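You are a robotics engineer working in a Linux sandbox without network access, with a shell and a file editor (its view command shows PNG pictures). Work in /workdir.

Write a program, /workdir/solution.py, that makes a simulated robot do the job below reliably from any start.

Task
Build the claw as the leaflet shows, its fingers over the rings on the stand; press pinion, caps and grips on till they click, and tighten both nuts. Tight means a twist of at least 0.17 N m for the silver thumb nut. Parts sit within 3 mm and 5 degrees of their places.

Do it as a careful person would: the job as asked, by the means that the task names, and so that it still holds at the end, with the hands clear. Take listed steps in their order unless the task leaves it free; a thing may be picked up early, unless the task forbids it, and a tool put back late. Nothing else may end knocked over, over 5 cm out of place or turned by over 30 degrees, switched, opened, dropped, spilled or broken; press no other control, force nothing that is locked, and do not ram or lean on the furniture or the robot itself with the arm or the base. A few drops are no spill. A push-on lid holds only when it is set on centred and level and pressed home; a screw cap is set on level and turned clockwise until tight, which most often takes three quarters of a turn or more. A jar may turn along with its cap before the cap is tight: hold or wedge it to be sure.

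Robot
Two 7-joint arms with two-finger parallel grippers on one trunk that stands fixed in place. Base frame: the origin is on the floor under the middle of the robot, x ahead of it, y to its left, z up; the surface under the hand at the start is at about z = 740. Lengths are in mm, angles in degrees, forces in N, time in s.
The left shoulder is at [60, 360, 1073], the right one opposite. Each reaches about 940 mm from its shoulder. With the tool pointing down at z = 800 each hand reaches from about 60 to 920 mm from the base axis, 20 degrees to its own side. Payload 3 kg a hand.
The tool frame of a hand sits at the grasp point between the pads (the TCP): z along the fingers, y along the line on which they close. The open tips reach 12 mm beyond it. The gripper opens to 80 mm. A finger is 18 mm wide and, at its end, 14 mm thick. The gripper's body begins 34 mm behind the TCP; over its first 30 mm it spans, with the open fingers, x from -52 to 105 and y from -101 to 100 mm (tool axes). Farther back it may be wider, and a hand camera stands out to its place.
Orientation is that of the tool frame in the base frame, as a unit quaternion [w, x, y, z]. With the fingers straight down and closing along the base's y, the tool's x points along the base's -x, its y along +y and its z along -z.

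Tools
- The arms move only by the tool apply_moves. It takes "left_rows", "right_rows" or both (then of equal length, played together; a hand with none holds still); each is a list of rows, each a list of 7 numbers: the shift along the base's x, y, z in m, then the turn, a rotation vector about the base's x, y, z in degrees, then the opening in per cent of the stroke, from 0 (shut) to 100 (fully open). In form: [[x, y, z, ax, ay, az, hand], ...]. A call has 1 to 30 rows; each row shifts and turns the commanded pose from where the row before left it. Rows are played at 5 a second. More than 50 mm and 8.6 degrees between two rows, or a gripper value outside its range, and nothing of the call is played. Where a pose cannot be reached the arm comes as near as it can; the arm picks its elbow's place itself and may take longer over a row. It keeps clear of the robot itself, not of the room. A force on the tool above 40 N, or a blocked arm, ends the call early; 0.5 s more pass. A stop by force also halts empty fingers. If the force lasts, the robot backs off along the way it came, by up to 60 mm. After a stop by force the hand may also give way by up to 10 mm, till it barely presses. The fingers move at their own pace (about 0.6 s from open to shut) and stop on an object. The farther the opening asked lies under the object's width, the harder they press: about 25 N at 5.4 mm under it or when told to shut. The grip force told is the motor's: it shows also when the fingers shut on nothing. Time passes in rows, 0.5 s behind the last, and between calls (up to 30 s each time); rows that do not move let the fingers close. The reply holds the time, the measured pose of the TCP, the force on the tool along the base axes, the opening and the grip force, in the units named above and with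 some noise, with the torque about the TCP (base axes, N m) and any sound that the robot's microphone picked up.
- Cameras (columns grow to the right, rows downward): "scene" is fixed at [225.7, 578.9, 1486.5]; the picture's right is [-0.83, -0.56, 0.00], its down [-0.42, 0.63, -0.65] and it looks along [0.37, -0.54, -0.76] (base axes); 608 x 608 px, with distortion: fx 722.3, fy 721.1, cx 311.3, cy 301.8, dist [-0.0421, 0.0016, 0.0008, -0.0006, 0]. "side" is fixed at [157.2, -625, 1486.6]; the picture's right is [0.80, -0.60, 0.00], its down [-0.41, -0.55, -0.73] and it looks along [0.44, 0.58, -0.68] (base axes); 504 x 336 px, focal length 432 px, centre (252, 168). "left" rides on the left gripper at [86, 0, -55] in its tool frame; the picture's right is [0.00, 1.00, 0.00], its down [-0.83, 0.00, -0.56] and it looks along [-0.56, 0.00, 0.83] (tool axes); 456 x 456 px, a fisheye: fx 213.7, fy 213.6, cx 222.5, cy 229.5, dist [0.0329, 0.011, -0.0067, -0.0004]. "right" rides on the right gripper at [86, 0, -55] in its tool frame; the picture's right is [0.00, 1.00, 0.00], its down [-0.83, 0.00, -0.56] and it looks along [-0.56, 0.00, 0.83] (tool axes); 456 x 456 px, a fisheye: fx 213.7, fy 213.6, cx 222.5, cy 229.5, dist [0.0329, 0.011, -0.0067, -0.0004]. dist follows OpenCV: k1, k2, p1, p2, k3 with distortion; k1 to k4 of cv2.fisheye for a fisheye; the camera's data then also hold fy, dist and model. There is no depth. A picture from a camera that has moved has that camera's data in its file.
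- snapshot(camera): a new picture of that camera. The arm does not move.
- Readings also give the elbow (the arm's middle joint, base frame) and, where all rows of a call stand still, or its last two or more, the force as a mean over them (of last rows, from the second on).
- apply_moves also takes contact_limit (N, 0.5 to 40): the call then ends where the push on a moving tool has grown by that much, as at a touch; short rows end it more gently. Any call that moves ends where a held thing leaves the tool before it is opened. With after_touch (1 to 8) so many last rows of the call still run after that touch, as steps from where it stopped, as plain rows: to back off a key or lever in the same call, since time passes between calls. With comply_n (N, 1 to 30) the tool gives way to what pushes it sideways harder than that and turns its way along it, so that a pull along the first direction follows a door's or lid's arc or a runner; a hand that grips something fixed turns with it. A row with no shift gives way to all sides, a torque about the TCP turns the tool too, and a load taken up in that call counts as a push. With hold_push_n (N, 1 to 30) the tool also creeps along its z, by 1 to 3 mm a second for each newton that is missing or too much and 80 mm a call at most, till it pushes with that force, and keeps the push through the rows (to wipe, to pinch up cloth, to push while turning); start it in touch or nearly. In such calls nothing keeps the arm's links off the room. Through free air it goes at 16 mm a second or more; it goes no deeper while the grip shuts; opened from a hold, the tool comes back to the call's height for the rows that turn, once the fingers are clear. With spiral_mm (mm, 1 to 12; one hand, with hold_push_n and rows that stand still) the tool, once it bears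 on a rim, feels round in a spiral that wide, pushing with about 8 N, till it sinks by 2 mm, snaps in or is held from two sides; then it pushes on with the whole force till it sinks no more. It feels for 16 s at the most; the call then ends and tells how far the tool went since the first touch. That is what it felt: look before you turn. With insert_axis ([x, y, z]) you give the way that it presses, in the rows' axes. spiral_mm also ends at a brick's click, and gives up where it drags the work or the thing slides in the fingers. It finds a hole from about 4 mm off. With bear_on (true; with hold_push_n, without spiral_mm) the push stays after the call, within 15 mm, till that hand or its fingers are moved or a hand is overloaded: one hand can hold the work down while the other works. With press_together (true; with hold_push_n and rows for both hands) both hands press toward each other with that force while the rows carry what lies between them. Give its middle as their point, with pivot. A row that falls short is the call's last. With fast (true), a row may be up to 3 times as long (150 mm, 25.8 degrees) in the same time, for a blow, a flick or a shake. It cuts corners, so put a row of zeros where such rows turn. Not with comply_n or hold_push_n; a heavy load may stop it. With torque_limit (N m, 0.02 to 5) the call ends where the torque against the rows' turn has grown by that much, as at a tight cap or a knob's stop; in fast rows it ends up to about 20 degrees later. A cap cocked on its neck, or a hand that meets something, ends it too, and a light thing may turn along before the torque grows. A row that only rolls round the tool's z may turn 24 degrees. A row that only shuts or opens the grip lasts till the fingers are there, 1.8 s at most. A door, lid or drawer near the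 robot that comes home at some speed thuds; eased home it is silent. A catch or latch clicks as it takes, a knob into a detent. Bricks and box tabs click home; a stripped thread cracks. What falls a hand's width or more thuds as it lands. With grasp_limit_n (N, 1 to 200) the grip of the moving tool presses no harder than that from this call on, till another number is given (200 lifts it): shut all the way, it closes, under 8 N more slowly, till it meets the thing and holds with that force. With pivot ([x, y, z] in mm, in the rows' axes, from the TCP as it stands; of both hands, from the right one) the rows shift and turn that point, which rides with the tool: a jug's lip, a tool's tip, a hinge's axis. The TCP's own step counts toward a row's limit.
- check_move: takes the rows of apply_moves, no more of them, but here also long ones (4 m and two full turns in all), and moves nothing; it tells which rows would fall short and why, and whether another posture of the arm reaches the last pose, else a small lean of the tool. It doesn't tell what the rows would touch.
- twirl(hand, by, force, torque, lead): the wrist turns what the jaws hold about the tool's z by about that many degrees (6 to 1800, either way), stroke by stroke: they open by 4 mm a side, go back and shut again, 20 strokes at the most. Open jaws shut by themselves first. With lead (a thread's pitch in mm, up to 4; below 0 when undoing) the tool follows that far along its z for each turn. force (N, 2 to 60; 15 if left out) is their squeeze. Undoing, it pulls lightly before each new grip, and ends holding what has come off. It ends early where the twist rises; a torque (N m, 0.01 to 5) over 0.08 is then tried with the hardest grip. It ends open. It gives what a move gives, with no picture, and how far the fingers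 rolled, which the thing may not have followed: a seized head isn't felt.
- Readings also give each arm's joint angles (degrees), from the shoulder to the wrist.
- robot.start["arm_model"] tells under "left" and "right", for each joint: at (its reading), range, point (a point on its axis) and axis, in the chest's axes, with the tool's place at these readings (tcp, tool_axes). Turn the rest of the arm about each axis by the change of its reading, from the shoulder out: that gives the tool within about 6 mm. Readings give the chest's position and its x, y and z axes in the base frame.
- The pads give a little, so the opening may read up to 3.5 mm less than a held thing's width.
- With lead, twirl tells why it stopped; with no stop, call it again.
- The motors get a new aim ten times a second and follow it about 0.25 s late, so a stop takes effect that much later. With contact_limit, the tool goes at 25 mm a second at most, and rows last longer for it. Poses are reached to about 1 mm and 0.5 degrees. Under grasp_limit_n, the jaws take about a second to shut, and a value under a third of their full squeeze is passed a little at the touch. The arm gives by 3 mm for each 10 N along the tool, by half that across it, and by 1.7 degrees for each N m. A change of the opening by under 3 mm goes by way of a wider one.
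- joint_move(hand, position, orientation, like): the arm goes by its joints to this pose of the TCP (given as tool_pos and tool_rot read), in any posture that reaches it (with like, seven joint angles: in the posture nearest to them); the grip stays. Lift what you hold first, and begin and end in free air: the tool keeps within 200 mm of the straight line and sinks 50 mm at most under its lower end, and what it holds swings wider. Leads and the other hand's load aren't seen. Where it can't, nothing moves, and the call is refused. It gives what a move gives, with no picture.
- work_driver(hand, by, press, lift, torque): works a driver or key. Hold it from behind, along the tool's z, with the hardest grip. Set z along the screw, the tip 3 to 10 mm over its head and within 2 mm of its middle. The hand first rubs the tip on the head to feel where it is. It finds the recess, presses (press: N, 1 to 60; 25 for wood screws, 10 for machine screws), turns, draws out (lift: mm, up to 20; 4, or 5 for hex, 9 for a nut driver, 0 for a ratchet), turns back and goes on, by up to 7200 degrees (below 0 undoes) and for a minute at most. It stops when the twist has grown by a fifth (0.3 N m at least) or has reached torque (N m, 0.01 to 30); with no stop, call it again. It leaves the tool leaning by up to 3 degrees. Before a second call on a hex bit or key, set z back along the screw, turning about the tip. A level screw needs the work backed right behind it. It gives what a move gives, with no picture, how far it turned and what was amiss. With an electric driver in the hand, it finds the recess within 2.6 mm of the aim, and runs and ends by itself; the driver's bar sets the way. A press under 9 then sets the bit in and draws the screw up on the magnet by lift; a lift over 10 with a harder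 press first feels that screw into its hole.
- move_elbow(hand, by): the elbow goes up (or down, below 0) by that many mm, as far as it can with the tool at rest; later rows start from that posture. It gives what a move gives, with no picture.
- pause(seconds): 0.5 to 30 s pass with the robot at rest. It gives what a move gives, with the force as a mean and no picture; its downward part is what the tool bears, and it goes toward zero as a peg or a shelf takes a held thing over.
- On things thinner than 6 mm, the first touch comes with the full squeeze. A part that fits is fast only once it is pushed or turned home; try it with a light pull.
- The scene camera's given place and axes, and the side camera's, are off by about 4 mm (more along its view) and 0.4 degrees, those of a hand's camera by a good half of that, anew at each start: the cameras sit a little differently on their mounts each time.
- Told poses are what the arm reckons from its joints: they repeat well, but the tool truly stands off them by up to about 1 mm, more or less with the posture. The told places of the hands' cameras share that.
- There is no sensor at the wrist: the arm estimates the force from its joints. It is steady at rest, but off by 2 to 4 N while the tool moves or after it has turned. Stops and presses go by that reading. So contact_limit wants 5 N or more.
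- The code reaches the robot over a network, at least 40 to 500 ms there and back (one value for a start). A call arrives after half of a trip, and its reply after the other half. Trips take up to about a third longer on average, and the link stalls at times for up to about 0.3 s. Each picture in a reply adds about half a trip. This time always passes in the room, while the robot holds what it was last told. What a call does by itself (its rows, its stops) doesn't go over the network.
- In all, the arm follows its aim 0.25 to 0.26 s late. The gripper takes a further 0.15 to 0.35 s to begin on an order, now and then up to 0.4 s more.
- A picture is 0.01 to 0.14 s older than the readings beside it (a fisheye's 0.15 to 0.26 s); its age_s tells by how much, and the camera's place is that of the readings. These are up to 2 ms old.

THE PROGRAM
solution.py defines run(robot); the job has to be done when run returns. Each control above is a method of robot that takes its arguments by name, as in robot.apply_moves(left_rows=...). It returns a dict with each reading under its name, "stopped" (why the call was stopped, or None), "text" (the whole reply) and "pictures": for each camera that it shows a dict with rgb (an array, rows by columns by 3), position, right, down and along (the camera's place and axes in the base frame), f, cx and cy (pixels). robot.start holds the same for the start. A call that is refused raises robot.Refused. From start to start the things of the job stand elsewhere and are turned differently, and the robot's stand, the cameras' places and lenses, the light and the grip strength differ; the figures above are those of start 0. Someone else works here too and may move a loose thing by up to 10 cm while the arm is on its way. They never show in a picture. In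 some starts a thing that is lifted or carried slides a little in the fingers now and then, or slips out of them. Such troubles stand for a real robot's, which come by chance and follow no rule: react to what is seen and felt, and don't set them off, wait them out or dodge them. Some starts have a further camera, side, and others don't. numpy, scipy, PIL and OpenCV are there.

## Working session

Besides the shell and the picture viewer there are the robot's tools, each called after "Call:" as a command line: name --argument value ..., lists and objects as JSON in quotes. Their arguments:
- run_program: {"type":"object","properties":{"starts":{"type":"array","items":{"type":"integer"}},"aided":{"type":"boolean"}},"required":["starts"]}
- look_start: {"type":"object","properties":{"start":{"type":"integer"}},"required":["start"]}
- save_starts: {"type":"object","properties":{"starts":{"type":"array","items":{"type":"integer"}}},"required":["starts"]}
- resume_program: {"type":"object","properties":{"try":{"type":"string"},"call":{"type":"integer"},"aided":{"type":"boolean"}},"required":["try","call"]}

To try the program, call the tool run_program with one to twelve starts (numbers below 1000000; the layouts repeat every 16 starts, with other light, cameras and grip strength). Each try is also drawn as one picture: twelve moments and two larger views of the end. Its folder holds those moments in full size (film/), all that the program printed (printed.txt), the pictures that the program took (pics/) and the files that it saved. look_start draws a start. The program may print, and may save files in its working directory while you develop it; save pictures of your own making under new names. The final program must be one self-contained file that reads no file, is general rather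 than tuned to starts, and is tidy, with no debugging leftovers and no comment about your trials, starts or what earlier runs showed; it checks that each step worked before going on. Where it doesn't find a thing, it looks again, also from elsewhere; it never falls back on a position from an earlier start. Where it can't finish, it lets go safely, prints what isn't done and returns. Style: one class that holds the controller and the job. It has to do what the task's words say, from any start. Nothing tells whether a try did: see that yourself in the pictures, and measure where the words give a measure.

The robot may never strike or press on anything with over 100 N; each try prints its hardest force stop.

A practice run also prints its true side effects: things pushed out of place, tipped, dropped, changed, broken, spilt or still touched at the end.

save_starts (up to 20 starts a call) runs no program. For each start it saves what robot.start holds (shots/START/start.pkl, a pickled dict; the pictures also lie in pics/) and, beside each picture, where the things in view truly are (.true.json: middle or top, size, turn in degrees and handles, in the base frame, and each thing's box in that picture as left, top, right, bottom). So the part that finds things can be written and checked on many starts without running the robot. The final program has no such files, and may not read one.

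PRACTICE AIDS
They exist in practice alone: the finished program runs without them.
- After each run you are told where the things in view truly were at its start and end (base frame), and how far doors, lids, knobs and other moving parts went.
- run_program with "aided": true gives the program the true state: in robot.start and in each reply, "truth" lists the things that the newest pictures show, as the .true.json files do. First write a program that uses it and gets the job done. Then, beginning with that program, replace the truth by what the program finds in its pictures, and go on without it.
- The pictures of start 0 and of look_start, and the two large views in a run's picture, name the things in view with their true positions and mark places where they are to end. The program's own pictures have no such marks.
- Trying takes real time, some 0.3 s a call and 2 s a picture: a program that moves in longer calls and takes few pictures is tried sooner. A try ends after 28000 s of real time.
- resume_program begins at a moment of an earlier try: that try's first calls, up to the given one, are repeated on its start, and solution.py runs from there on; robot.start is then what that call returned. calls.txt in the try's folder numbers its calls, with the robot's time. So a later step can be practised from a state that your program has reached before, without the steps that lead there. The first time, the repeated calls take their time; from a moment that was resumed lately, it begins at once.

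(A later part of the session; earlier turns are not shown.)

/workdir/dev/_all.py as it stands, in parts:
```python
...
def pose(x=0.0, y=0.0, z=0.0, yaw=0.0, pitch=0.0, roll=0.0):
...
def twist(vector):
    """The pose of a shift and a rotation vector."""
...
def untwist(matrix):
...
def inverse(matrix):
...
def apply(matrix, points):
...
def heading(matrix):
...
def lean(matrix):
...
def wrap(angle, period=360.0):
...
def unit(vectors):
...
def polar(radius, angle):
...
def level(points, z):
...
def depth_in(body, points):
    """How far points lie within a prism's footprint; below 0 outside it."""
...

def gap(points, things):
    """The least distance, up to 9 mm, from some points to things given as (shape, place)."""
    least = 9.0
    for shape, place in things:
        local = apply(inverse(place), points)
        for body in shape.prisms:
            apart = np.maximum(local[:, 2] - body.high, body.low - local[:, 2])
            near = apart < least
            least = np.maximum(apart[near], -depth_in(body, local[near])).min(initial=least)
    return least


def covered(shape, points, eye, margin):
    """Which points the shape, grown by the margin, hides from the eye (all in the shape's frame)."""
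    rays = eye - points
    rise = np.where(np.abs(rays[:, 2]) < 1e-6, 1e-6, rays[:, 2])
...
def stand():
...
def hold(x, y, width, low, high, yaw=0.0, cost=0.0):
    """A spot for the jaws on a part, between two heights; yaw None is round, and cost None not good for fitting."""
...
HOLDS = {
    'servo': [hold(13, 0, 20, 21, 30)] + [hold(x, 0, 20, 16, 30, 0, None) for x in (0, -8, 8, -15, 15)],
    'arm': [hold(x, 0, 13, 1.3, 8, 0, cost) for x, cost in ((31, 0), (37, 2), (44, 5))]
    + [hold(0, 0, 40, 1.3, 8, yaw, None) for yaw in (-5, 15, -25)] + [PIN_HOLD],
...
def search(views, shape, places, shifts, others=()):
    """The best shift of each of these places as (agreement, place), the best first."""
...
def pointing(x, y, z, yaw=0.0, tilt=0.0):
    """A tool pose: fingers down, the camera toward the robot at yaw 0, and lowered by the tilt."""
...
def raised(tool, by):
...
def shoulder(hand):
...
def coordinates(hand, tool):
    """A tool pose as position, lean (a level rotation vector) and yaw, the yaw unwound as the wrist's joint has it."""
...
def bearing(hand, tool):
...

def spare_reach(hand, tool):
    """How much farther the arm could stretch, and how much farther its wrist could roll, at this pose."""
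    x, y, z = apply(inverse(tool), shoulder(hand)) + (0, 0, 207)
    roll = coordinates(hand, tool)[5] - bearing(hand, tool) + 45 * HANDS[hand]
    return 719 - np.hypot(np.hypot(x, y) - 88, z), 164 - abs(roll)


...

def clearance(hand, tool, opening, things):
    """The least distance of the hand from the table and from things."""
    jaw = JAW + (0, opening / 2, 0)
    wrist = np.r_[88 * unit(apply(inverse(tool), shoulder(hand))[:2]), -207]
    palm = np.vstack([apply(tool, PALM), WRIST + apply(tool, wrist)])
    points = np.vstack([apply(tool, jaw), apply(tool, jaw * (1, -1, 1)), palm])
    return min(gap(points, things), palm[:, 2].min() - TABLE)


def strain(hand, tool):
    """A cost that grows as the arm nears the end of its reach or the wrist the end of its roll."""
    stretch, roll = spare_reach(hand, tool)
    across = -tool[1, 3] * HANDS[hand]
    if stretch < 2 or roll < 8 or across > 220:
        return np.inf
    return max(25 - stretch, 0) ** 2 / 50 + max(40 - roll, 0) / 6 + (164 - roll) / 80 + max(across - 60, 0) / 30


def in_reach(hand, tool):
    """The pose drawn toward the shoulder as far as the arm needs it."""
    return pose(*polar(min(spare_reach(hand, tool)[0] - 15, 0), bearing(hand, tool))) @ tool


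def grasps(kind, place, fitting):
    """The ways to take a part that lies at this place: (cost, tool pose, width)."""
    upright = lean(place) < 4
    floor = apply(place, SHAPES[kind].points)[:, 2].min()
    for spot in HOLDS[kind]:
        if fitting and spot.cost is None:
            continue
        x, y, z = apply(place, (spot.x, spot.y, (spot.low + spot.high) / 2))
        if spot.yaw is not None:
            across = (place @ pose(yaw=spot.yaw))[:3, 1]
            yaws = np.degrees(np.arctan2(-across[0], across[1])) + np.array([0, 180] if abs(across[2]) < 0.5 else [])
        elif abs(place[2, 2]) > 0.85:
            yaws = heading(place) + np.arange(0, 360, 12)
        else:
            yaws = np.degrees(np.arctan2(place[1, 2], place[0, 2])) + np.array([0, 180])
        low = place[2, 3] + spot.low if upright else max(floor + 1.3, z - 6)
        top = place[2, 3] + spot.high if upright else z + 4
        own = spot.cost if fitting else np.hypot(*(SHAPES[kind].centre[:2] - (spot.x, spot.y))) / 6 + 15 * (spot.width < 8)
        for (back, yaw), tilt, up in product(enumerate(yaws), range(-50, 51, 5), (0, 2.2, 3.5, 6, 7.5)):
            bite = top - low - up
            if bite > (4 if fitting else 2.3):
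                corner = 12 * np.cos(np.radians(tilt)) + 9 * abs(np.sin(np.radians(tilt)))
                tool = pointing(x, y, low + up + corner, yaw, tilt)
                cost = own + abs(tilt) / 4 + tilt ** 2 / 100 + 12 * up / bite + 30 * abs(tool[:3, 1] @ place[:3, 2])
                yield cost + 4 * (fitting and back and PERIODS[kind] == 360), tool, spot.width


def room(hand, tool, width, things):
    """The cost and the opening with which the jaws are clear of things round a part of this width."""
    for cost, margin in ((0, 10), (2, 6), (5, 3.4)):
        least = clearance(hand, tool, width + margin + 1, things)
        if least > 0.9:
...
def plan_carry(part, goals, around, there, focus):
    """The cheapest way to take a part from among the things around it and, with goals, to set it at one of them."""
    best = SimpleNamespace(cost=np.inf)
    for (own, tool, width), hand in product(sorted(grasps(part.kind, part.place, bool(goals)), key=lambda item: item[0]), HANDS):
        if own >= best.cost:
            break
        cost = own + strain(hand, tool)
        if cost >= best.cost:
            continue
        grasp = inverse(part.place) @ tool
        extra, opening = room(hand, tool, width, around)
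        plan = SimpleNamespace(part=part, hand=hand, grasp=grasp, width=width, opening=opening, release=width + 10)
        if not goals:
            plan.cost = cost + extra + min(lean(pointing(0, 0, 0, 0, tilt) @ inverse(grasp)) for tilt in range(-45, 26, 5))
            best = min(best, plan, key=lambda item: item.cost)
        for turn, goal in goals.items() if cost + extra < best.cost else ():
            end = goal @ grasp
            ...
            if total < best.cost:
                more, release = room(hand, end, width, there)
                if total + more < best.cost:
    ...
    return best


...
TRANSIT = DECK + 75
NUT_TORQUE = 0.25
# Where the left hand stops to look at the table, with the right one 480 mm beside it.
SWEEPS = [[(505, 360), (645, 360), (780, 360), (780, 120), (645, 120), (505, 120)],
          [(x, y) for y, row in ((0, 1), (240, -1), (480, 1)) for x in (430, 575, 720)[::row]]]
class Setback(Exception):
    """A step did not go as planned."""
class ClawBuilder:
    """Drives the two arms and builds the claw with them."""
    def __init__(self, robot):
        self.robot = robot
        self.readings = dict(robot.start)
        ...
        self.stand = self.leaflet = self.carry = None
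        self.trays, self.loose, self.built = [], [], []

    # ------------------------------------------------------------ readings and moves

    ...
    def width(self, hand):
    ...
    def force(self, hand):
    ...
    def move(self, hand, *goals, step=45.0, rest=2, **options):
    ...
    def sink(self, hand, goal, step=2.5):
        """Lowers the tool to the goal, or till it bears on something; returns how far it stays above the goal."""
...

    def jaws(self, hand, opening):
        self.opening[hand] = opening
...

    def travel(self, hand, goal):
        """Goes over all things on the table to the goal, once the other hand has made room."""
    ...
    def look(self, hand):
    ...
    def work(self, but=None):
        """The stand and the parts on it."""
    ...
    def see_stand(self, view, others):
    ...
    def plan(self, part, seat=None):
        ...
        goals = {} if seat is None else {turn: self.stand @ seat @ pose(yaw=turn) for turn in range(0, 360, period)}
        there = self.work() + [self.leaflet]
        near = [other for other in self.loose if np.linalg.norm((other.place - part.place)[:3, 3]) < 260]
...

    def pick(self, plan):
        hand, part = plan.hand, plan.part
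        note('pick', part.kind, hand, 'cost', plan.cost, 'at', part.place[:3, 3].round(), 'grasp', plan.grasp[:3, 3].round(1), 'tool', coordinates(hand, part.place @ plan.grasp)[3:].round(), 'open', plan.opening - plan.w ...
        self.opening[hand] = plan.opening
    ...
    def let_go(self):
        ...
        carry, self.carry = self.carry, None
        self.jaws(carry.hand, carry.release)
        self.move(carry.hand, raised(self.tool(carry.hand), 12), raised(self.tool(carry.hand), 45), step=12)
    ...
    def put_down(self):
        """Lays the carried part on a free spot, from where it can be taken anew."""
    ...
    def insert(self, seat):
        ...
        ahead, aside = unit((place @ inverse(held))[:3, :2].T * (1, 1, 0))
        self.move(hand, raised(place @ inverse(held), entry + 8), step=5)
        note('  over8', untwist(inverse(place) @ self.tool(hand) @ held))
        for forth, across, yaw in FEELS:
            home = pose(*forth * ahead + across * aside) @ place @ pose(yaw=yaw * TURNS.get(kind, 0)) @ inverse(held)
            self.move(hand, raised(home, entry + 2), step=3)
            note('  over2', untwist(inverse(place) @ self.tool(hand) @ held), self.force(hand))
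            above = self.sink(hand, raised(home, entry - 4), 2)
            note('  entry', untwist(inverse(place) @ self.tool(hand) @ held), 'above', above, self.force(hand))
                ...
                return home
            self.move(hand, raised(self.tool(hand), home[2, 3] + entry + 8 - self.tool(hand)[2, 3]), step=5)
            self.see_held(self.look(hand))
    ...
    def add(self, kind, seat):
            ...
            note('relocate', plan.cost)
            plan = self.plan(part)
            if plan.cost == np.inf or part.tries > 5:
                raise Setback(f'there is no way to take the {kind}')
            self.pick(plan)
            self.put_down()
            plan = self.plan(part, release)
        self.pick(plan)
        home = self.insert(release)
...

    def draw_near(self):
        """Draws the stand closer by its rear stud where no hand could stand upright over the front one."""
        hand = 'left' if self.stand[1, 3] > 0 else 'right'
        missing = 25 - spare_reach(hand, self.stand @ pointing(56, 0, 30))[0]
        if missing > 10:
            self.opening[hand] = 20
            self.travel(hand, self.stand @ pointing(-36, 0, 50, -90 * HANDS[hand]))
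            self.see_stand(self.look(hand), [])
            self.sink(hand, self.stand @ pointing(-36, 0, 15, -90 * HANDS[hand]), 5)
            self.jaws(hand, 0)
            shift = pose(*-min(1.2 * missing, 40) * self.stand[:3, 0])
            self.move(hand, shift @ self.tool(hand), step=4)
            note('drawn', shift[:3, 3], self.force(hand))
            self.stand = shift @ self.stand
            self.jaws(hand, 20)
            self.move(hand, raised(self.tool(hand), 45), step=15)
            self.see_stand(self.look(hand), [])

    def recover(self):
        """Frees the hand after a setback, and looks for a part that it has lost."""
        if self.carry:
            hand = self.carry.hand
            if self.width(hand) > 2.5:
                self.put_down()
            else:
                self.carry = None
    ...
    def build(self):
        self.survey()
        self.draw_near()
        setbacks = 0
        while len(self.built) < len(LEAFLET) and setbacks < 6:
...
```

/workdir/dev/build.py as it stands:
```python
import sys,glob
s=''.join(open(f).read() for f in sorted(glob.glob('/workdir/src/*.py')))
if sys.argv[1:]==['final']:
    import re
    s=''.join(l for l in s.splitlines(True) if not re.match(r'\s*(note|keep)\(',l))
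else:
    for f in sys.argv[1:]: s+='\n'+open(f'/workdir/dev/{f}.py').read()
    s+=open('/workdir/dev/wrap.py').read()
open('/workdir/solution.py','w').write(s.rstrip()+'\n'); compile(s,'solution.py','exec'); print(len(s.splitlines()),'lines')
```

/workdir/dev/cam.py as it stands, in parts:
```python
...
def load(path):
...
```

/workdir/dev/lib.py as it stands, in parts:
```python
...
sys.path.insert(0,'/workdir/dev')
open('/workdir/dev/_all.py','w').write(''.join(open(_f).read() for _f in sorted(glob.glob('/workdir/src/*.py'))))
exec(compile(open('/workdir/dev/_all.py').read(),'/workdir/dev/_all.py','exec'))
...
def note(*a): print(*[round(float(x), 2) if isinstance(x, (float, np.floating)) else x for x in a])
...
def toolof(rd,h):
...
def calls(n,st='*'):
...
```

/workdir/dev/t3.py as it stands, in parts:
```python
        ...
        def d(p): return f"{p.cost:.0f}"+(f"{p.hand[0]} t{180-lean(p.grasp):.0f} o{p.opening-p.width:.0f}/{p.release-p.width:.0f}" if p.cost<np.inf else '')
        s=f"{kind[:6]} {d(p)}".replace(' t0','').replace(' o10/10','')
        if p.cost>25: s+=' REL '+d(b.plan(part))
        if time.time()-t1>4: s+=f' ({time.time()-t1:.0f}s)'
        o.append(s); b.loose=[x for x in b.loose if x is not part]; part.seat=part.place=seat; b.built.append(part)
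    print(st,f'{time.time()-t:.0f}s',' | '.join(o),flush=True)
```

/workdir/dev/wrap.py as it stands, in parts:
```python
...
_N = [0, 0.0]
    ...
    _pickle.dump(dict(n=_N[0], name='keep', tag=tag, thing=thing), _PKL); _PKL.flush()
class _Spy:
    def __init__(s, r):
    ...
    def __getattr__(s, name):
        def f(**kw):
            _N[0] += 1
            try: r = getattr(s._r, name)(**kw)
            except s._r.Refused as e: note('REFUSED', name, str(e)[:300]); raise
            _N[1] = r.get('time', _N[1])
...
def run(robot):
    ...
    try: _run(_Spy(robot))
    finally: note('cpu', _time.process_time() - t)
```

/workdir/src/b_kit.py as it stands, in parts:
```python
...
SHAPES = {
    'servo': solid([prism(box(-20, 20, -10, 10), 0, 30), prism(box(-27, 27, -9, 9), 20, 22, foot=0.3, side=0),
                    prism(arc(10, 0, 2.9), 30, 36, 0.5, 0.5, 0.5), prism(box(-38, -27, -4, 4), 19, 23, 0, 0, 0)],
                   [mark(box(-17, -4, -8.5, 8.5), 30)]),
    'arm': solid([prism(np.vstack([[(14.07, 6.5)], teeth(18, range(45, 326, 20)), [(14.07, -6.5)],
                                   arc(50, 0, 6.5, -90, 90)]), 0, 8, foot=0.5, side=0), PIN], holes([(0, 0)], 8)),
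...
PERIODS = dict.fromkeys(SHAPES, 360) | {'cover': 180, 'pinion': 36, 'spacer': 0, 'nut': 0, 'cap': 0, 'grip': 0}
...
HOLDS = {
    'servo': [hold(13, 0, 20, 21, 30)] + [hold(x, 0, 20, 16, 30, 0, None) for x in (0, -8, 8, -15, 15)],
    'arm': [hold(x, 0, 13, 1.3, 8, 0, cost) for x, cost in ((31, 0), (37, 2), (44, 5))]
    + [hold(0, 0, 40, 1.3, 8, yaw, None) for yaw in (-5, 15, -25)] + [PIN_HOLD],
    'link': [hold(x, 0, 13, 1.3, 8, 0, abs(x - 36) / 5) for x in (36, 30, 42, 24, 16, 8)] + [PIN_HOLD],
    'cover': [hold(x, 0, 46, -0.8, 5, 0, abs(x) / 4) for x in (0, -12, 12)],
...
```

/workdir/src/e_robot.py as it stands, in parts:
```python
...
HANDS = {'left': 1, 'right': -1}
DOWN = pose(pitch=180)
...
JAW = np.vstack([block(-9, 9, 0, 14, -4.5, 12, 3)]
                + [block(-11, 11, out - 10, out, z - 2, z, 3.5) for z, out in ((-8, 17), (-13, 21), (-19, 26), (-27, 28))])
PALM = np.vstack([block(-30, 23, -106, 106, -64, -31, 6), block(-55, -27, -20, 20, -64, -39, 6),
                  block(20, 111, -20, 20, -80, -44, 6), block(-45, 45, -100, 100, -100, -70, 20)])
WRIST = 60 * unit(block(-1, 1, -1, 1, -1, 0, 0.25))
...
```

View /workdir/v/a.png

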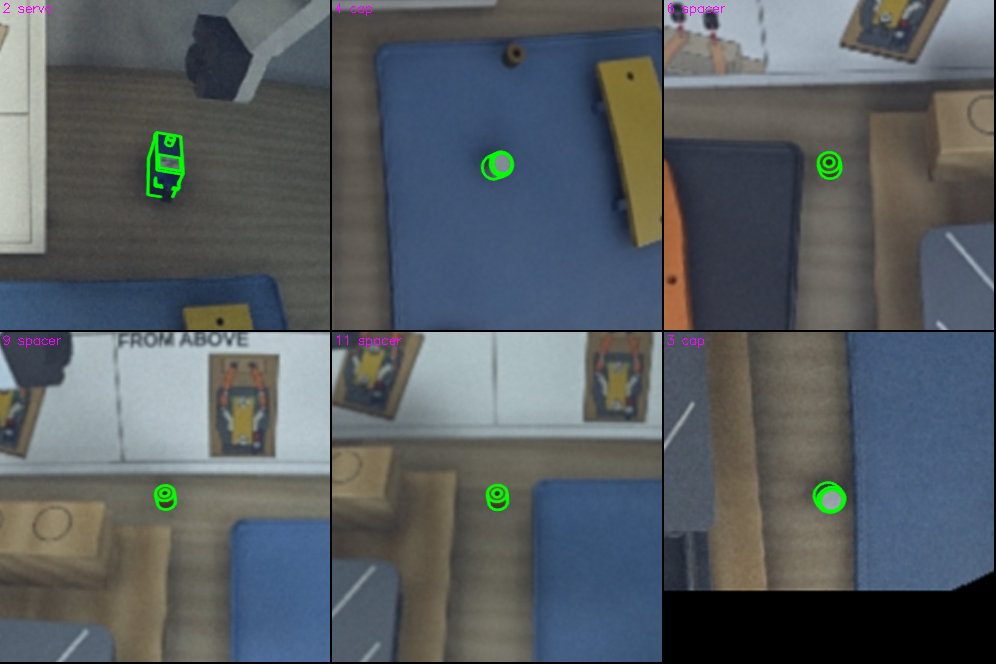

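```bash
cd /workdir && cat > dev/ed.py <<'E'
A,B,C,D,R,J=('/workdir/src/'+x+'.py' for x in('a_geometry','b_kit','c_vision','d_table','e_robot','f_job'))
def sub(f,a,b):
    s=open(f).read(); assert s.count(a)==1,(f,s.count(a),a); open(f,'w').write(s.replace(a,b))
def redef(f,name,text):
    """replace def name(...) block"""
    import re
    s=open(f).read(); m=re.search(r'^( *)def '+name+r'\(',s,re.M); assert m,name
    ind=len(m.group(1)); e=re.compile(r'\n+(?= {0,%d}\S)|\n*\Z'%ind).search(s,m.end())
    open(f,'w').write(s[:m.start()]+text.strip('\n')+s[e.start():])
E
cd dev && python - <<'E'
from ed import *
redef(A,'gap','''
def gap(points, things):
    """The least distance, up to 9 mm, from some points to things given as (shape, place); below 0 inside one."""
    least = 9.0
    for shape, place in things:
        local = (points - place[:3, 3]) @ place[:3, :3]
        for body in shape.prisms:
            apart = np.maximum(local[:, 2] - body.high, body.low - local[:, 2])
            near = apart < least
            if near.any():
                least = np.maximum(apart[near], -depth_in(body, local[near])).min(initial=least)
            if least < -3:
                return least
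    return least
''')
sub(B,"for x in (0, -8, 8, -15, 15)],","for x in (0, -8, 8, -15, 15)]\n    + [hold(10, 0, 6, 31.3, 36, None, None)],")
redef(R,'grasps','''
def grasps(kind, place, fitting):
    """The ways to take a part that lies at this place, for fitting it or just for moving it: (cost, tool, width)."""
    upright = lean(place) < 4
    floor = apply(place, SHAPES[kind].points)[:, 2].min()
    for spot in HOLDS[kind]:
        if fitting and spot.cost is None:
            continue
        x, y, z = apply(place, (spot.x, spot.y, (spot.low + spot.high) / 2))
        if spot.yaw is not None:
            across = (place @ pose(yaw=spot.yaw))[:3, 1]
            yaws = np.degrees(np.arctan2(-across[0], across[1])) + np.array([0, 180] if abs(across[2]) < 0.5 else [])
        elif abs(place[2, 2]) > 0.85:
            yaws = heading(place) + np.arange(0, 360, 12)
        else:
            yaws = np.degrees(np.arctan2(place[1, 2], place[0, 2])) + np.array([0, 180])
        low = place[2, 3] + spot.low if upright else max(floor + 1.3, z - 6)
        top = place[2, 3] + spot.high if upright else z + 4
        own = spot.cost if fitting else np.hypot(*(SHAPES[kind].centre[:2] - (spot.x, spot.y))) / 6 + 15 * (spot.width < 8)
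        tilts = [0] if fitting and kind == 'nut' else range(-50, 51, 5)
        for tilt, roll, up in product(tilts, [0] if fitting else (0, -6, 6, -12, 12), (0, 2.2, 3.5, 6)):
            slant = abs(np.sin(np.radians(roll)))
            lost = up + slant * (spot.width + 16)
            bite = top - low - lost
            corner = 12 * np.cos(np.radians(tilt)) + 9 * abs(np.sin(np.radians(tilt))) + slant * (spot.width / 2 + 17)
            cost = own + abs(tilt) / 4 + tilt ** 2 / 100 + 12 * lost / max(bite, 1)
            for back, yaw in enumerate(yaws if bite > (4 if fitting else 2.3) else ()):
                tool = pose(x, y, low + up + corner, yaw, -tilt, roll) @ DOWN
                crooked = 30 * abs(tool[:3, 1] @ place[:3, 2])
                yield cost + crooked + 4 * (fitting and back and PERIODS[kind] == 360), tool, spot.width
''')
redef(R,'room','''
def room(hand, tool, width, things, tight=False):
    """The cost and the opening with which the jaws are clear of things round a part of this width."""
    for cost, margin, due in [(0, 10, 0.9), (2, 6, 0.9), (6, 3.6, 0.9)] + tight * [(10, 2.4, -0.7)]:
        if clearance(hand, tool, width + margin + 1, things) > due:
            return cost, width + margin
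    return np.inf, None
''')
redef(R,'clearance','''
def clearance(hand, tool, opening, things):
    """The least distance of the hand from the table and from things."""
    wrist = np.r_[88 * unit(apply(inverse(tool), shoulder(hand))[:2]), -207]
    palm = np.vstack([apply(tool, PALM), WRIST + apply(tool, wrist)])
    height, jaw = palm[:, 2].min() - TABLE, JAW + (0, opening / 2, 0)
    if height < 0:
        return height
    return min(height, gap(np.vstack([apply(tool, jaw), apply(tool, jaw * (1, -1, 1)), palm]), things))
''')
sub(R,"room(hand, end, width, there)","room(hand, end, width, there, True)")
redef(R,'spare_reach','''
def spare_reach(hand, tool):
    """How much farther the arm could stretch at this pose."""
    x, y, z = (shoulder(hand) - tool[:3, 3]) @ tool[:3, :3]
    return 719 - np.hypot(np.hypot(x, y) - 88, z + 207)
''')
redef(R,'strain','''
def strain(hand, tool):
    """A cost that grows toward the end of the arm's reach and of the wrist's roll, and on the other arm's side."""
    stretch, across = spare_reach(hand, tool), -tool[1, 3] * HANDS[hand]
    if stretch < 2 or across > 220:
        return np.inf
    roll = abs(coordinates(hand, tool)[5] - bearing(hand, tool) + 45 * HANDS[hand])
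    if roll > 156:
        return np.inf
    return max(25 - stretch, 0) ** 2 / 50 + roll / 80 + max(roll - 124, 0) / 6 + max(across - 60, 0) / 30
''')
sub(R,"spare_reach(hand, tool)[0] - 15","spare_reach(hand, tool) - 15")
sub(J,"there = self.work() + [self.leaflet]","there = [self.leaflet] + self.work()")
redef(J,'draw_near','''
    def draw_near(self):
        """Draws the stand a little closer by its rear stud, between the trays; parts in its way are moved first."""
        self.drawn = True
        foot = level(SHAPES['stand'].prisms[1].points, -44)
        goal = max((self.stand @ pose(*polar(-DRAW, angle)) for angle in (0, -10, 10, -20, 20)),
                   key=lambda place: min(gap(apply(place, foot), self.trays), 4))
        for part in list(self.loose):
            if gap(apply(part.place, SHAPES[part.kind].points), [(SHAPES['stand'], goal)]) < 9:
                self.pick(self.plan(part))
                self.put_down()
        hand = 'left' if self.stand[1, 3] > 0 else 'right'
        grasp = pointing(-36, 0, 28.5 if self.built else 15, -90 * HANDS[hand])
        opening = self.opening[hand] = 32 if self.built else 16
        self.travel(hand, raised(self.stand @ grasp, 35))
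        self.see_stand(self.look(hand), [])
        self.sink(hand, self.stand @ grasp, 5)
        self.jaws(hand, 0)
        self.move(hand, goal @ grasp, step=4)
        note('drawn', (goal - self.stand)[:3, 3], self.width(hand), self.force(hand))
        self.stand = goal
        self.jaws(hand, opening)
        self.move(hand, raised(self.tool(hand), 45), step=15)
        self.see_stand(self.look(hand), [])
''')
sub(J,"""        self.draw_near()
        setbacks""","""        if max(spare_reach(hand, self.stand @ pointing(56, 0, 30)) for hand in HANDS) < 15:
            self.draw_near()
        setbacks""")
sub(J,"NUT_TORQUE = 0.25\n","NUT_TORQUE = 0.25\nDRAW = 40\n")
sub(J,"        self.trays, self.loose, self.built = [], [], []\n","        self.trays, self.loose, self.built = [], [], []\n        self.drawn = False\n")
sub(J,"""            plan = self.plan(part)
            if plan.cost == np.inf or part.tries > 5:
                raise Setback(f'there is no way to take the {kind}')
            self.pick(plan)
""","""            plan = self.plan(part)
            x, y, _ = (inverse(self.stand) @ part.place)[:3, 3]
            if plan.cost > 25 and not self.drawn and x > 100 and abs(y) < 160:
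                self.draw_near()
                plan = self.plan(part)
            self.pick(plan)
""")
sub(J,"""        hand, part = plan.hand, plan.part
""","""        if plan.cost == np.inf or plan.part.tries > 8:
            raise Setback('the fingers find no good hold on the part')
        hand, part = plan.hand, plan.part
""")
E
python - <<'E'
f='t3.py'; s=open(f).read()
s=s.replace("        if p.cost>25: s+=' REL '+d(b.plan(part))\n","""        if p.cost>25:
            p=b.plan(part); s+=' REL '+d(p); x,y,_=(inverse(b.stand)@part.place)[:3,3]
            if p.cost>25 and x>100 and abs(y)<160: b.stand=b.stand@pose(-40); s+=' DRAW '+d(b.plan(part))
        elif p.cost<13: s=''
""").replace("' | '.join(o)","' | '.join(x for x in o if x)")
open(f,'w').write(s)
E
export OMP_NUM_THREADS=1 OPENBLAS_NUM_THREADS=1; (python t3.py 0 1 2 3 4 5 > /tmp/a.txt 2>&1 &  python t3.py 6 7 8 9 10 11 > /tmp/b.txt 2>&1; wait); cat /tmp/a.txt /tmp/b.txt
```

```text
0 18s servo inf REL 1r t0 o10/10 | link 18l t15 |  (6s) |  (4s)
1 15s servo inf REL 0r t0 o10/10 | spacer 15r t25 | left f inf REL 14l t0 o10/10 (5s)
2 18s servo inf REL 32r t25 o10/10 | cap 13l t25 (9s)
3 10s servo inf REL 0r t0 o10/10 | cap inf REL 28r t8 o10/10 DRAW 2r t5 o10/10 (7s)
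4 17s servo 21r o10/2 | link inf REL 13l t10 o10/10 (5s) | spacer 15r t25 | cap inf REL 63r t50 o10/10
5 14s servo 22r o10/2 | nut inf REL 5r t23 o10/10 | left f inf REL 6l t0 o10/10 | right  inf REL 23l t0 o10/10 (5s)
6 34s servo inf REL 1r t0 o10/10 | spacer inf REL 43l t12 o10/10 DRAW 26l t8 o10/10 (23s) | left f inf REL 6l t0 o10/10
7 8s servo 23r o10/2 | nut inf REL 8r t27 o10/10
8 27s servo 23l o10/2 | right  inf REL 5l t0 o10/10 | cap 16r t20 |  (4s) | grip 26r t30 REL 2r t5 o10/10 (9s) | grip 15r t25
9 10s servo 24r o10/2 | spacer inf REL inf DRAW 18r t25 o10/10 | right  47l t35 o4/10 REL 7l t5 o10/10
10 20s servo inf REL 28r t25 o10/10 | pinion 15l t25 | link 33r t25 o10/2 REL 1l t0 o10/10 | nut inf REL 0r t0 o10/10 | left f 18l | right  14l t15 |  (4s) | grip 20r t30 (5s)
11 31s servo 22r o10/2 | spacer inf REL 39r t21 o4/10 DRAW 20r t25 o4/10 (11s) |  (10s)
```

```bash
cd /workdir/dev && python - <<'E'
from ed import *
sub(R,"tight * [(10, 2.4, -0.7)]","tight * [(2, 2.4, -1.5)]")
sub(R,"room(hand, end, width, there, True)","room(hand, end, width, there, part.kind == 'servo')")
sub('/workdir/dev/wrap.py',"            _N[0] += 1\n","            _N[0] += 1\n            if _N[1] > globals().get('LIMIT', 1e9): raise _Enough()\n")
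sub('/workdir/dev/wrap.py',"class _Spy:","class _Enough(Exception): pass\nclass _Spy:")
sub('/workdir/dev/wrap.py',"    finally: note","    except _Enough: print('time limit')\n    finally: note")
E
cat > x1.py <<'E'
LIMIT = 200
TWIRL = (15, 1.0)
E
python build.py x1
```

```text
1449 lines
```

Call:
run_program --starts '[7,10]' --aided true

```text
start 7: the program ran to its end; ended at 203 s after 91 calls; force stops 0; side effects: none; picture: runs/009_start7/film.png
truly, at the start (base frame, mm): claw body middle [667.0, 21.0, 775.0], turned -90.0 degrees; blue servo middle [743.0, -175.0, 762.0], turned 77.0 degrees; geared arm middle [632.0, 466.0, 752.0], turned 23.0 degrees; straight link middle [451.0, -5.0, 752.0], turned 135.0 degrees; left claw finger middle [726.0, 310.0, 755.0], turned -88.0 degrees; short brass spacer middle [536.0, -107.0, 745.0], turned -4.0 degrees; geared arm middle [611.0, 263.0, 756.0], turned 110.0 degrees; straight link middle [443.0, 279.0, 752.0], turned -15.0 degrees; right claw finger middle [728.0, 231.0, 755.0], turned -88.0 degrees; short brass spacer middle [514.0, 142.0, 745.0], turned 89.0 degrees; claw cover middle [722.0, -234.0, 754.0], turned -90.0 degrees; red pinion middle [585.0, -145.0, 752.0], turned 33.0 degrees; push-on cap middle [735.0, 131.0, 746.0], turned 19.0 degrees; push-on cap middle [782.0, -308.0, 746.0], turned -108.0 degrees; rubber grip middle [519.0, -244.0, 749.0], turned 151.0 degrees; silver thumb nut middle [787.0, -123.0, 750.0], turned 68.0 degrees
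truly, at the end (base frame, mm): claw body middle [668.0, 23.0, 775.0], turned -90.0 degrees; blue servo middle [582.0, -9.0, 776.0], turned -90.0 degrees; geared arm middle [638.0, -6.0, 800.0], turned -125.0 degrees; straight link middle [451.0, -5.0, 752.0], turned 135.0 degrees; left claw finger middle [726.0, 310.0, 755.0], turned -88.0 degrees; short brass spacer middle [536.0, -107.0, 745.0], turned -4.0 degrees; geared arm middle [638.0, 52.0, 800.0], turned -56.0 degrees; straight link middle [443.0, 279.0, 752.0], turned -15.0 degrees; right claw finger middle [728.0, 231.0, 755.0], turned -88.0 degrees; short brass spacer middle [514.0, 142.0, 745.0], turned 89.0 degrees; claw cover middle [722.0, -234.0, 754.0], turned -90.0 degrees; red pinion middle [585.0, -145.0, 752.0], turned 33.0 degrees; push-on cap middle [735.0, 131.0, 746.0], turned 19.0 degrees; push-on cap middle [782.0, -308.0, 746.0], turned -108.0 degrees; rubber grip middle [519.0, -244.0, 749.0], turned 151.0 degrees; silver thumb nut middle [787.0, -123.0, 750.0], turned 68.0 degrees
time limit

start 10: the program ran to its end; ended at 201 s after 81 calls; force stops 0; side effects: claw servo is still touched; picture: runs/009_start10/film.png
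truly, at the start (base frame, mm): claw body middle [794.0, 34.0, 775.0], turned -90.0 degrees; blue servo middle [934.0, -275.0, 758.0], turned -76.0 degrees; geared arm middle [662.0, 420.0, 752.0], turned 24.0 degrees; straight link middle [604.0, 53.0, 752.0], turned -116.0 degrees; left claw finger middle [844.0, 244.0, 755.0], turned 84.0 degrees; short brass spacer middle [679.0, -333.0, 745.0], turned -170.0 degrees; geared arm middle [712.0, 262.0, 756.0], turned -90.0 degrees; straight link middle [700.0, 320.0, 756.0], turned 95.0 degrees; right claw finger middle [546.0, 238.0, 751.0], turned -25.0 degrees; short brass spacer middle [540.0, -214.0, 745.0], turned 80.0 degrees; claw cover middle [822.0, -234.0, 754.0], turned -90.0 degrees; red pinion middle [888.0, 168.0, 752.0], turned -113.0 degrees; push-on cap middle [794.0, 135.0, 746.0], turned -52.0 degrees; push-on cap middle [775.0, -139.0, 750.0], turned -124.0 degrees; rubber grip middle [788.0, 188.0, 753.0], turned 134.0 degrees; silver thumb nut middle [747.0, -322.0, 746.0], turned -108.0 degrees
truly, at the end (base frame, mm): claw body middle [754.0, 33.0, 775.0], turned -90.0 degrees; blue servo middle [670.0, 1.0, 798.0], turned -90.0 degrees; geared arm middle [662.0, 420.0, 752.0], turned 24.0 degrees; straight link middle [469.0, 19.0, 752.0], turned -60.0 degrees; left claw finger middle [844.0, 244.0, 755.0], turned 84.0 degrees; short brass spacer middle [679.0, -333.0, 745.0], turned -170.0 degrees; geared arm middle [712.0, 262.0, 756.0], turned -90.0 degrees; straight link middle [700.0, 320.0, 756.0], turned 95.0 degrees; right claw finger middle [546.0, 238.0, 751.0], turned -25.0 degrees; short brass spacer middle [540.0, -214.0, 745.0], turned 80.0 degrees; claw cover middle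 [822.0, -234.0, 754.0], turned -90.0 degrees; red pinion middle [888.0, 168.0, 752.0], turned -113.0 degrees; push-on cap middle [794.0, 135.0, 746.0], turned -52.0 degrees; push-on cap middle [775.0, -139.0, 750.0], turned -124.0 degrees; rubber grip middle [788.0, 188.0, 753.0], turned 134.0 degrees; silver thumb nut middle [747.0, -322.0, 746.0], turned -108.0 degrees
time limit
```

```bash
cd /workdir; cat runs/009_start7/log.txt | tr -s ' ' | cut -c1-200; echo; cat runs/009_start10/log.txt | tr -s ' ' | cut -c1-200
```

```text
[27 45s] mount left [ 1.16 -0.67 -1.37 0.05 -0.12 -0.03] offset [0. 0. 0.03] vs pads [-0.11 0.1 0. 0. -0. -0.01]
[34 66s] mount right [ 1.01 0.59 1.09 -0.04 0.28 -0.33] offset [-0.48 -0.09 -0.28] vs pads [ 0.01 0.29 0. 0. -0. 0. ]
[34 66s] stock 19 19 ['pinion 584,-145 0.30 L0', 'nut 808,-221 0.35 L25']
[34 66s] ===== 0 servo
[34 66s] pick servo right cost 7.14 at [ 737. -175. 744.] grasp [13. -0. 33.] tool [ 0. 0. 167.] open 10 2.4
[36 95s] loose [-0.73 0.02 0. 0. -0. 0.24] 0.57
[38 97s] loose [-0.17 -0.12 -0. -0. -0. 0.3 ] 0.58
[40 101s] shut [-0.03 -0.19 0.32 -0.1 0.13 0.11] w 19.4 [1.1 0.9 0.5]
[44 110s] held [-0.04 0.19 -0.4 -0.02 0.02 -0.28] 0.62 w 19.4
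[44 110s] stand [0.08 0.35 0.3 ] z 0.04 0.69
[45 112s] over8 [-0.07 -0.27 23.13 -0.21 -0.09 -0.42]
[46 114s] over2 [ 0.33 -0.21 16.63 -0.21 -0.09 0.15] [ 2.7 -3.3 -2.9]
[47 116s] entry [-0.3 0.09 10.99 0.48 0.14 0.15] above -0.05 [-1. 0.2 -0.2]
[48 118s] down [-0.2 0.33 0.59 0.36 0.14 0.15] [-1.2 -1. 1.6]
[52 124s] stand [ 0.33 2.03 -0.52] z -0.04 0.71
[52 124s] built servo [ 0.15 -0.15 -0.17] 0.64
[52 124s] ===== 1 arm
[52 124s] pick arm left cost 6.4 at [628. 269. 744.] grasp [31. 0. 13.3] tool [ -0. 0. -160.] open 10 6
[55 135s] loose [-0.45 -0.36 -0. -0. -0. 0.1 ] 0.69
[57 137s] loose [ 0.03 0.22 0. -0. 0. -0.09] 0.72
[59 142s] shut [-0.75 0.17 0.43 0. -0. -0.18] w 12.2 [ 0.7 0.9 -0.3]
[64 152s] held [ 0.2 0.16 -0.25 0.07 0.22 -0.08] 0.63 w 12.2
[64 152s] stand [-0.21 -0.16 -0.39] z 0.1 0.73
[65 155s] over8 [-0.45 0.25 17.74 -0.2 -0.22 0.2 ]
[66 157s] over2 [ 0.35 -0.67 11.54 0.34 -0.02 0.17] [-11.1 2.2 -3.8]
[67 159s] entry [-0.12 0.58 5.74 -0.2 -0.22 -0.16] above 0.35 [ 2.5 -0.7 -0.2]
[68 160s] down [-0.25 0.17 0.27 -0.06 0.22 -0.42] [-0.3 0.7 4.3]
[72 165s] stand [-0. -0.13 0.12] z 0.29 0.73
[72 165s] built arm [-0.14 0.17 -0.5 ] 0.74
[72 165s] ===== 2 arm
[72 165s] pick arm left cost 9.89 at [639. 448. 740.] grasp [31. 0. 13.3] tool [ 0. 0. 113.] open 10 6
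[74 170s] loose [ 0.21 -0.15 0. -0. -0. -0.1 ] 0.68
[76 173s] loose [ 0.26 -0.31 0. 0. 0. 0.21] 0.66
[78 177s] shut [-0.32 -0.53 0.32 0.19 -0.13 -0.13] w 12.2 [ 0.6 -0.5 0.6]
[82 185s] held [ 0.3 0.11 -0.51 0.2 -0.06 0.1 ] 0.67 w 12.2
[82 185s] stand [ 0.21 -0.2 0.03] z 0.02 0.72
[82 185s] built arm [ 0.04 0.3 -0.47] 0.73
[83 188s] over8 [-0.26 0.2 16.83 -0.05 0.23 0.25]
[84 190s] over2 [ 0.89 0.51 11.55 0.05 -0.1 -0.22] [ 9.6 -2.6 4.2]
[85 192s] entry [-0.12 0.23 5.65 0.24 0.08 0.03] above 0.1 [1.2 2.6 0.3]
[86 194s] down [-0.33 0.3 0.19 0.09 0.16 0.03] [-0.1 3.1 2. ]
[90 198s] stand [-0.13 0.06 0.06] z 0.07 0.72
[90 198s] built arm [ 0.06 -0.1 0.06] 0.73
[90 198s] ===== 3 pinion
[90 198s] pick pinion right cost 1.75 at [ 584. -145. 744.] grasp [ 0. 0. 21.2] tool [ 0. -0. 61.] open 10 10
[92 203s] cpu 35.75

[27 46s] mount left [-1.85 2.89 1.4 0.23 0.07 0.09] offset [0. 0. 0.29] vs pads [-0.35 0.2 -0. -0. -0. 0.01]
[34 68s] mount right [ 1.9 1.2 1.99 -0.15 0.3 -0.16] offset [-0.34 1. -0.11] vs pads [ 0.16 0.2 -0. -0. 0. 0.01]
[34 68s] stock 19 19 ['grip 787,187 0.28 L0', 'pinion 886,167 0.20 L0']
[34 68s] pick link left cost 0.99 at [581. 64. 740.] grasp [24. -0. 13.3] tool [ -0. -0. -25.] open 10 10
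[37 106s] loose [ 0.39 0.79 0. 0. 0. -0.13] 0.71
[39 108s] loose [ 0.5 0.12 -0. -0. 0. -0.2 ] 0.64
[41 113s] shut [ 0.28 -0.41 -0.31 -0.27 -0.17 0.22] w 12.2 [-1.5 -1.2 -0.5]
[45 122s] put down [447. 7. 740.] lean 0.0 above -0.01
[49 131s] stand [ 0.29 -0.07 0.1 ] z 0.33 0.65
[52 140s] drawn [-40.29 -0.16 -0.33] 4.4 [4.9 1.6 3.7]
[55 144s] stand [-0.54 0.11 -0.09] z 0.03 0.64
[55 144s] ===== 0 servo
[55 144s] relocate inf
[55 144s] pick servo right cost 28.92 at [ 939. -274. 740.] grasp [-15. -0. 30.9] tool [ 7. -29. 194.] open 10 10
[59 158s] loose [-0.43 0.23 0. -0. 0. 0.4 ] 0.54
[61 160s] loose [ 0.14 0.43 -0. -0. -0. -0.17] 0.49
[63 165s] shut [-0.65 -0.18 0.09 -0.14 0.31 0.34] w 19.4 [-0.4 0.3 0.5]
[67 174s] put down [485. -55. 740.] lean 0.0 above 0.4
[69 178s] pick servo right cost 6.77 at [485. -55. 740.] grasp [13. 0. 33.] tool [ 0. -0. 0.] open 10 2.4
[72 186s] loose [ 0.57 -0.15 -0. -0. -0. -0.3 ] 0.35
[74 189s] loose [-0.26 -0.02 -0. 0. 0. -0.31] 0.42
[76 193s] shut [-0.14 -0.91 0.19 -0. 0. 0.26] w 19.2 [-0.9 -0.4 1.1]
[80 199s] held [ 0.19 -0.06 -0.22 -0.12 -0.04 0.35] 0.59 w 19.2
[80 199s] stand [ 0.52 0.37 -0.02] z 0.15 0.69
[81 201s] over8 [ 0.15 0.38 22.83 0.01 -0.16 -0.34]
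[82 201s] cpu 39.58
```

```bash
cd /workdir/dev; cat > q.py <<'E'
from lib import *
C=calls(9,7); cmd={h:toolof(C[0]['reply'],h) for h in HANDS}
for c in C:
    if c['name']!='apply_moves': continue
    for h in HANDS:
        R=c['args'].get(h+'_rows')
        if R:
            for r in R:
                p=cmd[h][:3,3]+np.array(r[:3])*1000; cmd[h]=twist([0,0,0]+r[3:6])@cmd[h]; cmd[h][:3,3]=p
            T=toolof(c['reply'],h)
            if 34<c['n']<90: print(c['n'],h[0],len(R),(np.sum(R,0)[:3]*1000).round(1),'err',(T-cmd[h])[:3,3],untwist(T@inverse(cmd[h]))[3:].round(1),c['reply'][h+'_wrist_force'], c['reply'][h+'_joint angles'] if 80<c['n']<87 else '')
print([c['reply']['text'] for c in C if c['n']==86][0])
E
python q.py | tr -s ' '
```

```text
35 r 12 [ 101.1 -191.7 -22.2] err [ 0.2 -0.64 1.62] [0.3 0.1 0.1] [-0.5, 1.9, 4.9] 
37 r 6 [ 1.1 -0.2 -43.1] err [ 0.56 -0.52 1.04] [-0. 0.2 0.1] [-1.2, 2.2, 4.7] 
39 r 7 [ -0.2 -0.1 -21.4] err [ 0.55 -0.62 1.25] [0.1 0.3 0.2] [1.1, 1.2, 0.8] 
40 r 2 [0. 0. 0.] err [ 0.55 -0.72 1.35] [0.1 0.3 0.2] [1.1, 0.9, 0.5] 
42 r 4 [ 0. 0. 25.] err [ 0.85 -0.52 0.85] [0.1 0.3 0.2] [0.4, 0.8, -0.7] 
43 r 29 [-125.1 160.3 23.5] err [-0.25 -1.22 0.65] [-0. 0. 0.4] [2.9, -4.4, -2.9] 
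45 r 6 [ 1.3 0.7 -12.2] err [-0.37 -1.47 0.81] [-0.2 -0.1 -0.1] [1.4, -2.1, -2.9] 
46 r 6 [ 0.1 0.2 -6.2] err [-0.09 -1.52 0.46] [-0.4 -0.2 0.1] [2.7, -3.3, -2.9] 
47 r 5 [-0.3 0. -5.7] err [-0.31 -1.67 0.41] [ 0.1 -0. 0.2] [-1.0, 0.2, -0.2] 
48 r 7 [ 0. 0. -12.] err [-0.21 -1.37 2.01] [-0.1 -0. 0.2] [-1.2, -1.0, 1.6] 
50 r 2 [0. 0. 0.] err [-0.21 -0.77 2.81] [ 0.1 -0. 0.2] [1.2, 2.1, -0.2] 
51 r 9 [ 0. 0. 45.] err [-0.61 -1.87 0.81] [ 0.1 -0. 0.2] [-0.3, -1.1, 0.3] 
53 r 13 [-120.1 -398.1 165.7] err [-0.79 -1.06 0.43] [ 0.1 -0. 0.4] [0.8, 0.7, -0.8] 
54 l 27 [ 118.3 -152.1 -177.6] err [0.58 1.31 0.95] [ 0. 0.1 -0.1] [8.6, -2.5, 1.6] 
56 l 6 [ 0.8 0.2 -43.7] err [0.56 1.35 0.58] [0. 0.1 0.1] [8.5, -2.2, 1.9] 
58 l 7 [ 0.1 -0.2 -21.6] err [1.21 1.77 1. ] [ 0. 0.1 -0.1] [1.0, 1.1, -0.4] 
59 l 2 [0. 0. 0.] err [1.21 1.77 1. ] [ 0. 0.1 -0.1] [0.7, 0.9, -0.3] 
61 l 4 [ 0. 0. 25.] err [1.31 1.37 0.7 ] [ 0. 0.1 -0.1] [-1.1, -0.5, 0.2] 
62 l 30 [ 47.3 -199.7 48.8] err [1.26 1.38 0.35] [-0.1 0.2 -0.2] [-11.1, 2.8, -4.3] 
63 l 3 [0. 0. 0.] err [1.16 1.38 0.75] [-0.1 0.1 -0.4] [-11.0, 2.9, -4.3] 
65 l 6 [ 0.4 -0.4 -12.2] err [0.52 1.43 1.1 ] [-0.1 -0.2 -0.2] [-11.1, 3.4, -4.1] 
66 l 6 [ 0.6 -0.1 -6.4] err [1.17 1.08 1.15] [0.2 0. 0. ] [-11.1, 2.2, -3.8] 
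67 l 6 [-0.7 0.3 -6.1] err [0.73 1.43 1.5 ] [ 0.1 -0.3 -0.2] [2.5, -0.7, -0.2] 
68 l 5 [ 0. 0. -6.5] err [1.03 0.93 2.3 ] [-0. 0.2 -0.4] [-0.3, 0.7, 4.3] 
70 l 2 [0. 0. 0.] err [0.63 1.33 0.7 ] [-0. 0.2 -0.3] [-0.2, 0.2, 1.5] 
71 l 9 [ 0. 0. 45.] err [0.73 1.43 0.6 ] [-0. 0.2 -0.3] [-0.9, 0.4, 0.4] 
73 l 17 [-20.2 418. -26.7] err [0.34 1.62 1.13] [-0.1 -0.1 -0.3] [-5.8, 2.1, -0.9] 
75 l 6 [ 0.5 0.1 -43.5] err [1.25 1.44 1.15] [ 0. -0.1 -0.1] [-5.8, 1.9, -1.6] 
77 l 7 [ -0.8 0.5 -22. ] err [0.88 1.14 1.58] [ 0.1 -0.2 -0. ] [-0.4, -0.3, 1.7] 
78 l 2 [0. 0. 0.] err [0.88 0.94 1.48] [-0.2 0. -0.2] [0.6, -0.5, 0.6] 
80 l 4 [ 0. 0. 25.] err [1.08 2.14 0.48] [-0.2 0. -0.2] [0.2, 0.2, -0.7] 
81 l 27 [ 20.4 -490.9 53.8] err [1.11 1.99 1.49] [-0.1 -0.1 -0.4] [10.2, -2.6, 3.9] [24.4, 43.2, 9.4, 91.6, -8.7, 45.6, 2.1]
83 l 6 [ 0.4 -0.3 -13.8] err [1.14 2.4 0.7 ] [-0.1 0.2 -0.2] [10.4, -3.2, 3.8] [24.9, 45.0, 8.8, 90.6, -9.1, 45.4, 2.9]
84 l 5 [-0. -0.4 -5.2] err [2.07 2.21 0.8 ] [-0.1 0. -0.4] [9.6, -2.6, 4.2] [25.0, 45.6, 8.8, 90.6, -9.3, 44.6, 2.7]
85 l 6 [-0.9 0.2 -6.1] err [2.1 2.42 0.9 ] [ 0.2 -0. -0.4] [1.2, 2.6, 0.3] [25.2, 46.1, 8.6, 90.6, -9.5, 44.2, 3.1]
86 l 5 [ 0. 0. -6.5] err [2. 2.62 1.9 ] [ 0.1 0.1 -0.4] [-0.1, 3.1, 2.0] [25.2, 46.7, 8.6, 90.3, -9.5, 43.9, 3.1]
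88 l 2 [0. 0. 0.] err [2. 2.62 1.9 ] [ 0.1 0. -0.4] [-0.3, 0.3, -0.9] 
89 l 9 [ 0. 0. 45.] err [1.6 2.32 0.7 ] [ 0.1 0. -0.3] [1.0, -1.2, -0.4] 
time: 193.5
left_tool_pos: [647.5, -12.9, 801.2]
left_tool_rot: [-0.001, 0.3, 0.954, 0.003]
left_wrist_force: [-0.1, 3.1, 2.0]
left_mean force: [-0.16, 3.17, 2.0]
left_torque: [0.04, 0.08, 0.14]
left_gripper_width: 12.2
left_gripper_force: 25.2
left_joint angles: [25.2, 46.7, 8.6, 90.3, -9.5, 43.9, 3.1]
left_elbow: [313.9, 227.0, 1230.2]
right_tool_pos: [480.2, -409.0, 1000.0]
right_tool_rot: [0.0, -0.001, 1.0, 0.0]
right_wrist_force: [1.1, 0.7, -1.6]
right_mean force: [1.14, 0.74, -1.55]
right_torque: [0.02, 0.18, -0.19]
right_gripper_width: 22.3
right_gripper_force: 0.1
right_joint angles: [-1.0, -16.0, -5.7, 147.4, -2.1, 48.5, -5.2]
right_elbow: [52.0, -367.9, 1398.8]
left joints allow a turn about the tool's z of: [230.0, -140.0]
chest position: [-0.1, 0.1, 1073.2]
chest axes: [[1.0, 0.0, 0.0], [0.0, 1.0, -0.0001], [0.0, 0.0001, 1.0]]
```

```bash
cd /workdir/dev && python - <<'E'
from ed import *
sub(J,"""        self.move(hand, raised(place @ inverse(held), entry + 8), step=5)
        note('  over8', untwist(inverse(place) @ self.tool(hand) @ held))
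""","")
sub(J,"""            self.move(hand, raised(home, entry + 2), step=3)
""","""            self.move(hand, raised(home, entry + 7), step=5)
            note('  over7', untwist(inverse(place) @ self.tool(hand) @ held))
            self.move(hand, self.steer(hand, home, entry + 1.5), step=3, rest=1)
""")
sub(J,"self.sink(hand, raised(home, entry - 4), 2)","self.sink(hand, self.steer(hand, home, entry - 4), 2)")
sub(J,"home[2, 3] + entry + 8 - self","home[2, 3] + entry + 14 - self")
sub(J,"    def jaws(self","""    def steer(self, hand, goal, height):
        \"\"\"A pose at this height over the goal. It mends just a part of the tool's miss, as short moves overshoot.\"\"\"
        return pose(*(raised(goal, height) - self.tool(hand))[:3, 3] * (0.6, 0.6, 1)) @ self.tool(hand)

    def jaws(self""")
sub(J,"self.jaws(carry.hand, carry.release)","self.jaws(carry.hand, max(carry.release, self.width(carry.hand) + 3.3))")
E
cat > x1.py <<'E'
LIMIT = 1300
_run0 = run
def run(robot):
    global TWIRL
    c = robot.start['truth'][0]['centre']
    key = {(698,-59):0,(688,-3):1}
    n = int(abs(c[0]) + abs(c[1]) + abs(robot.start['truth'][1]['centre'][0]))
    TWIRL = [(15, 1.0), None, (8, 0.8), None, (15, 2.0), (8, 1.5)][n % 6]
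    if TWIRL is None: ClawBuilder.tighten = lambda self: None
    _run0(robot)
E
python - <<'E'
import json
for st in range(16):
    T=json.load(open(f'/workdir/shots/{st}/pics/000_scene.true.json'))['things']; c=T[0]['centre']
    print(st,int(abs(c[0])+abs(c[1])+abs(T[1]['centre'][0]))%6,end=' | ')
E
python build.py x1
```

```text
0 3 | 1 4 | 2 2 | 3 4 | 4 4 | 5 0 | 6 5 | 7 3 | 8 2 | 9 5 | 10 4 | 11 2 | 12 4 | 13 5 | 14 5 | 15 5 | 1461 lines
```

```bash
cd /workdir/dev && sed -i 's/(8, 0.8), None, (15, 2.0)/(8, 0.8), (15, 2.0), None/' x1.py && python build.py x1
```

```text
1461 lines
```

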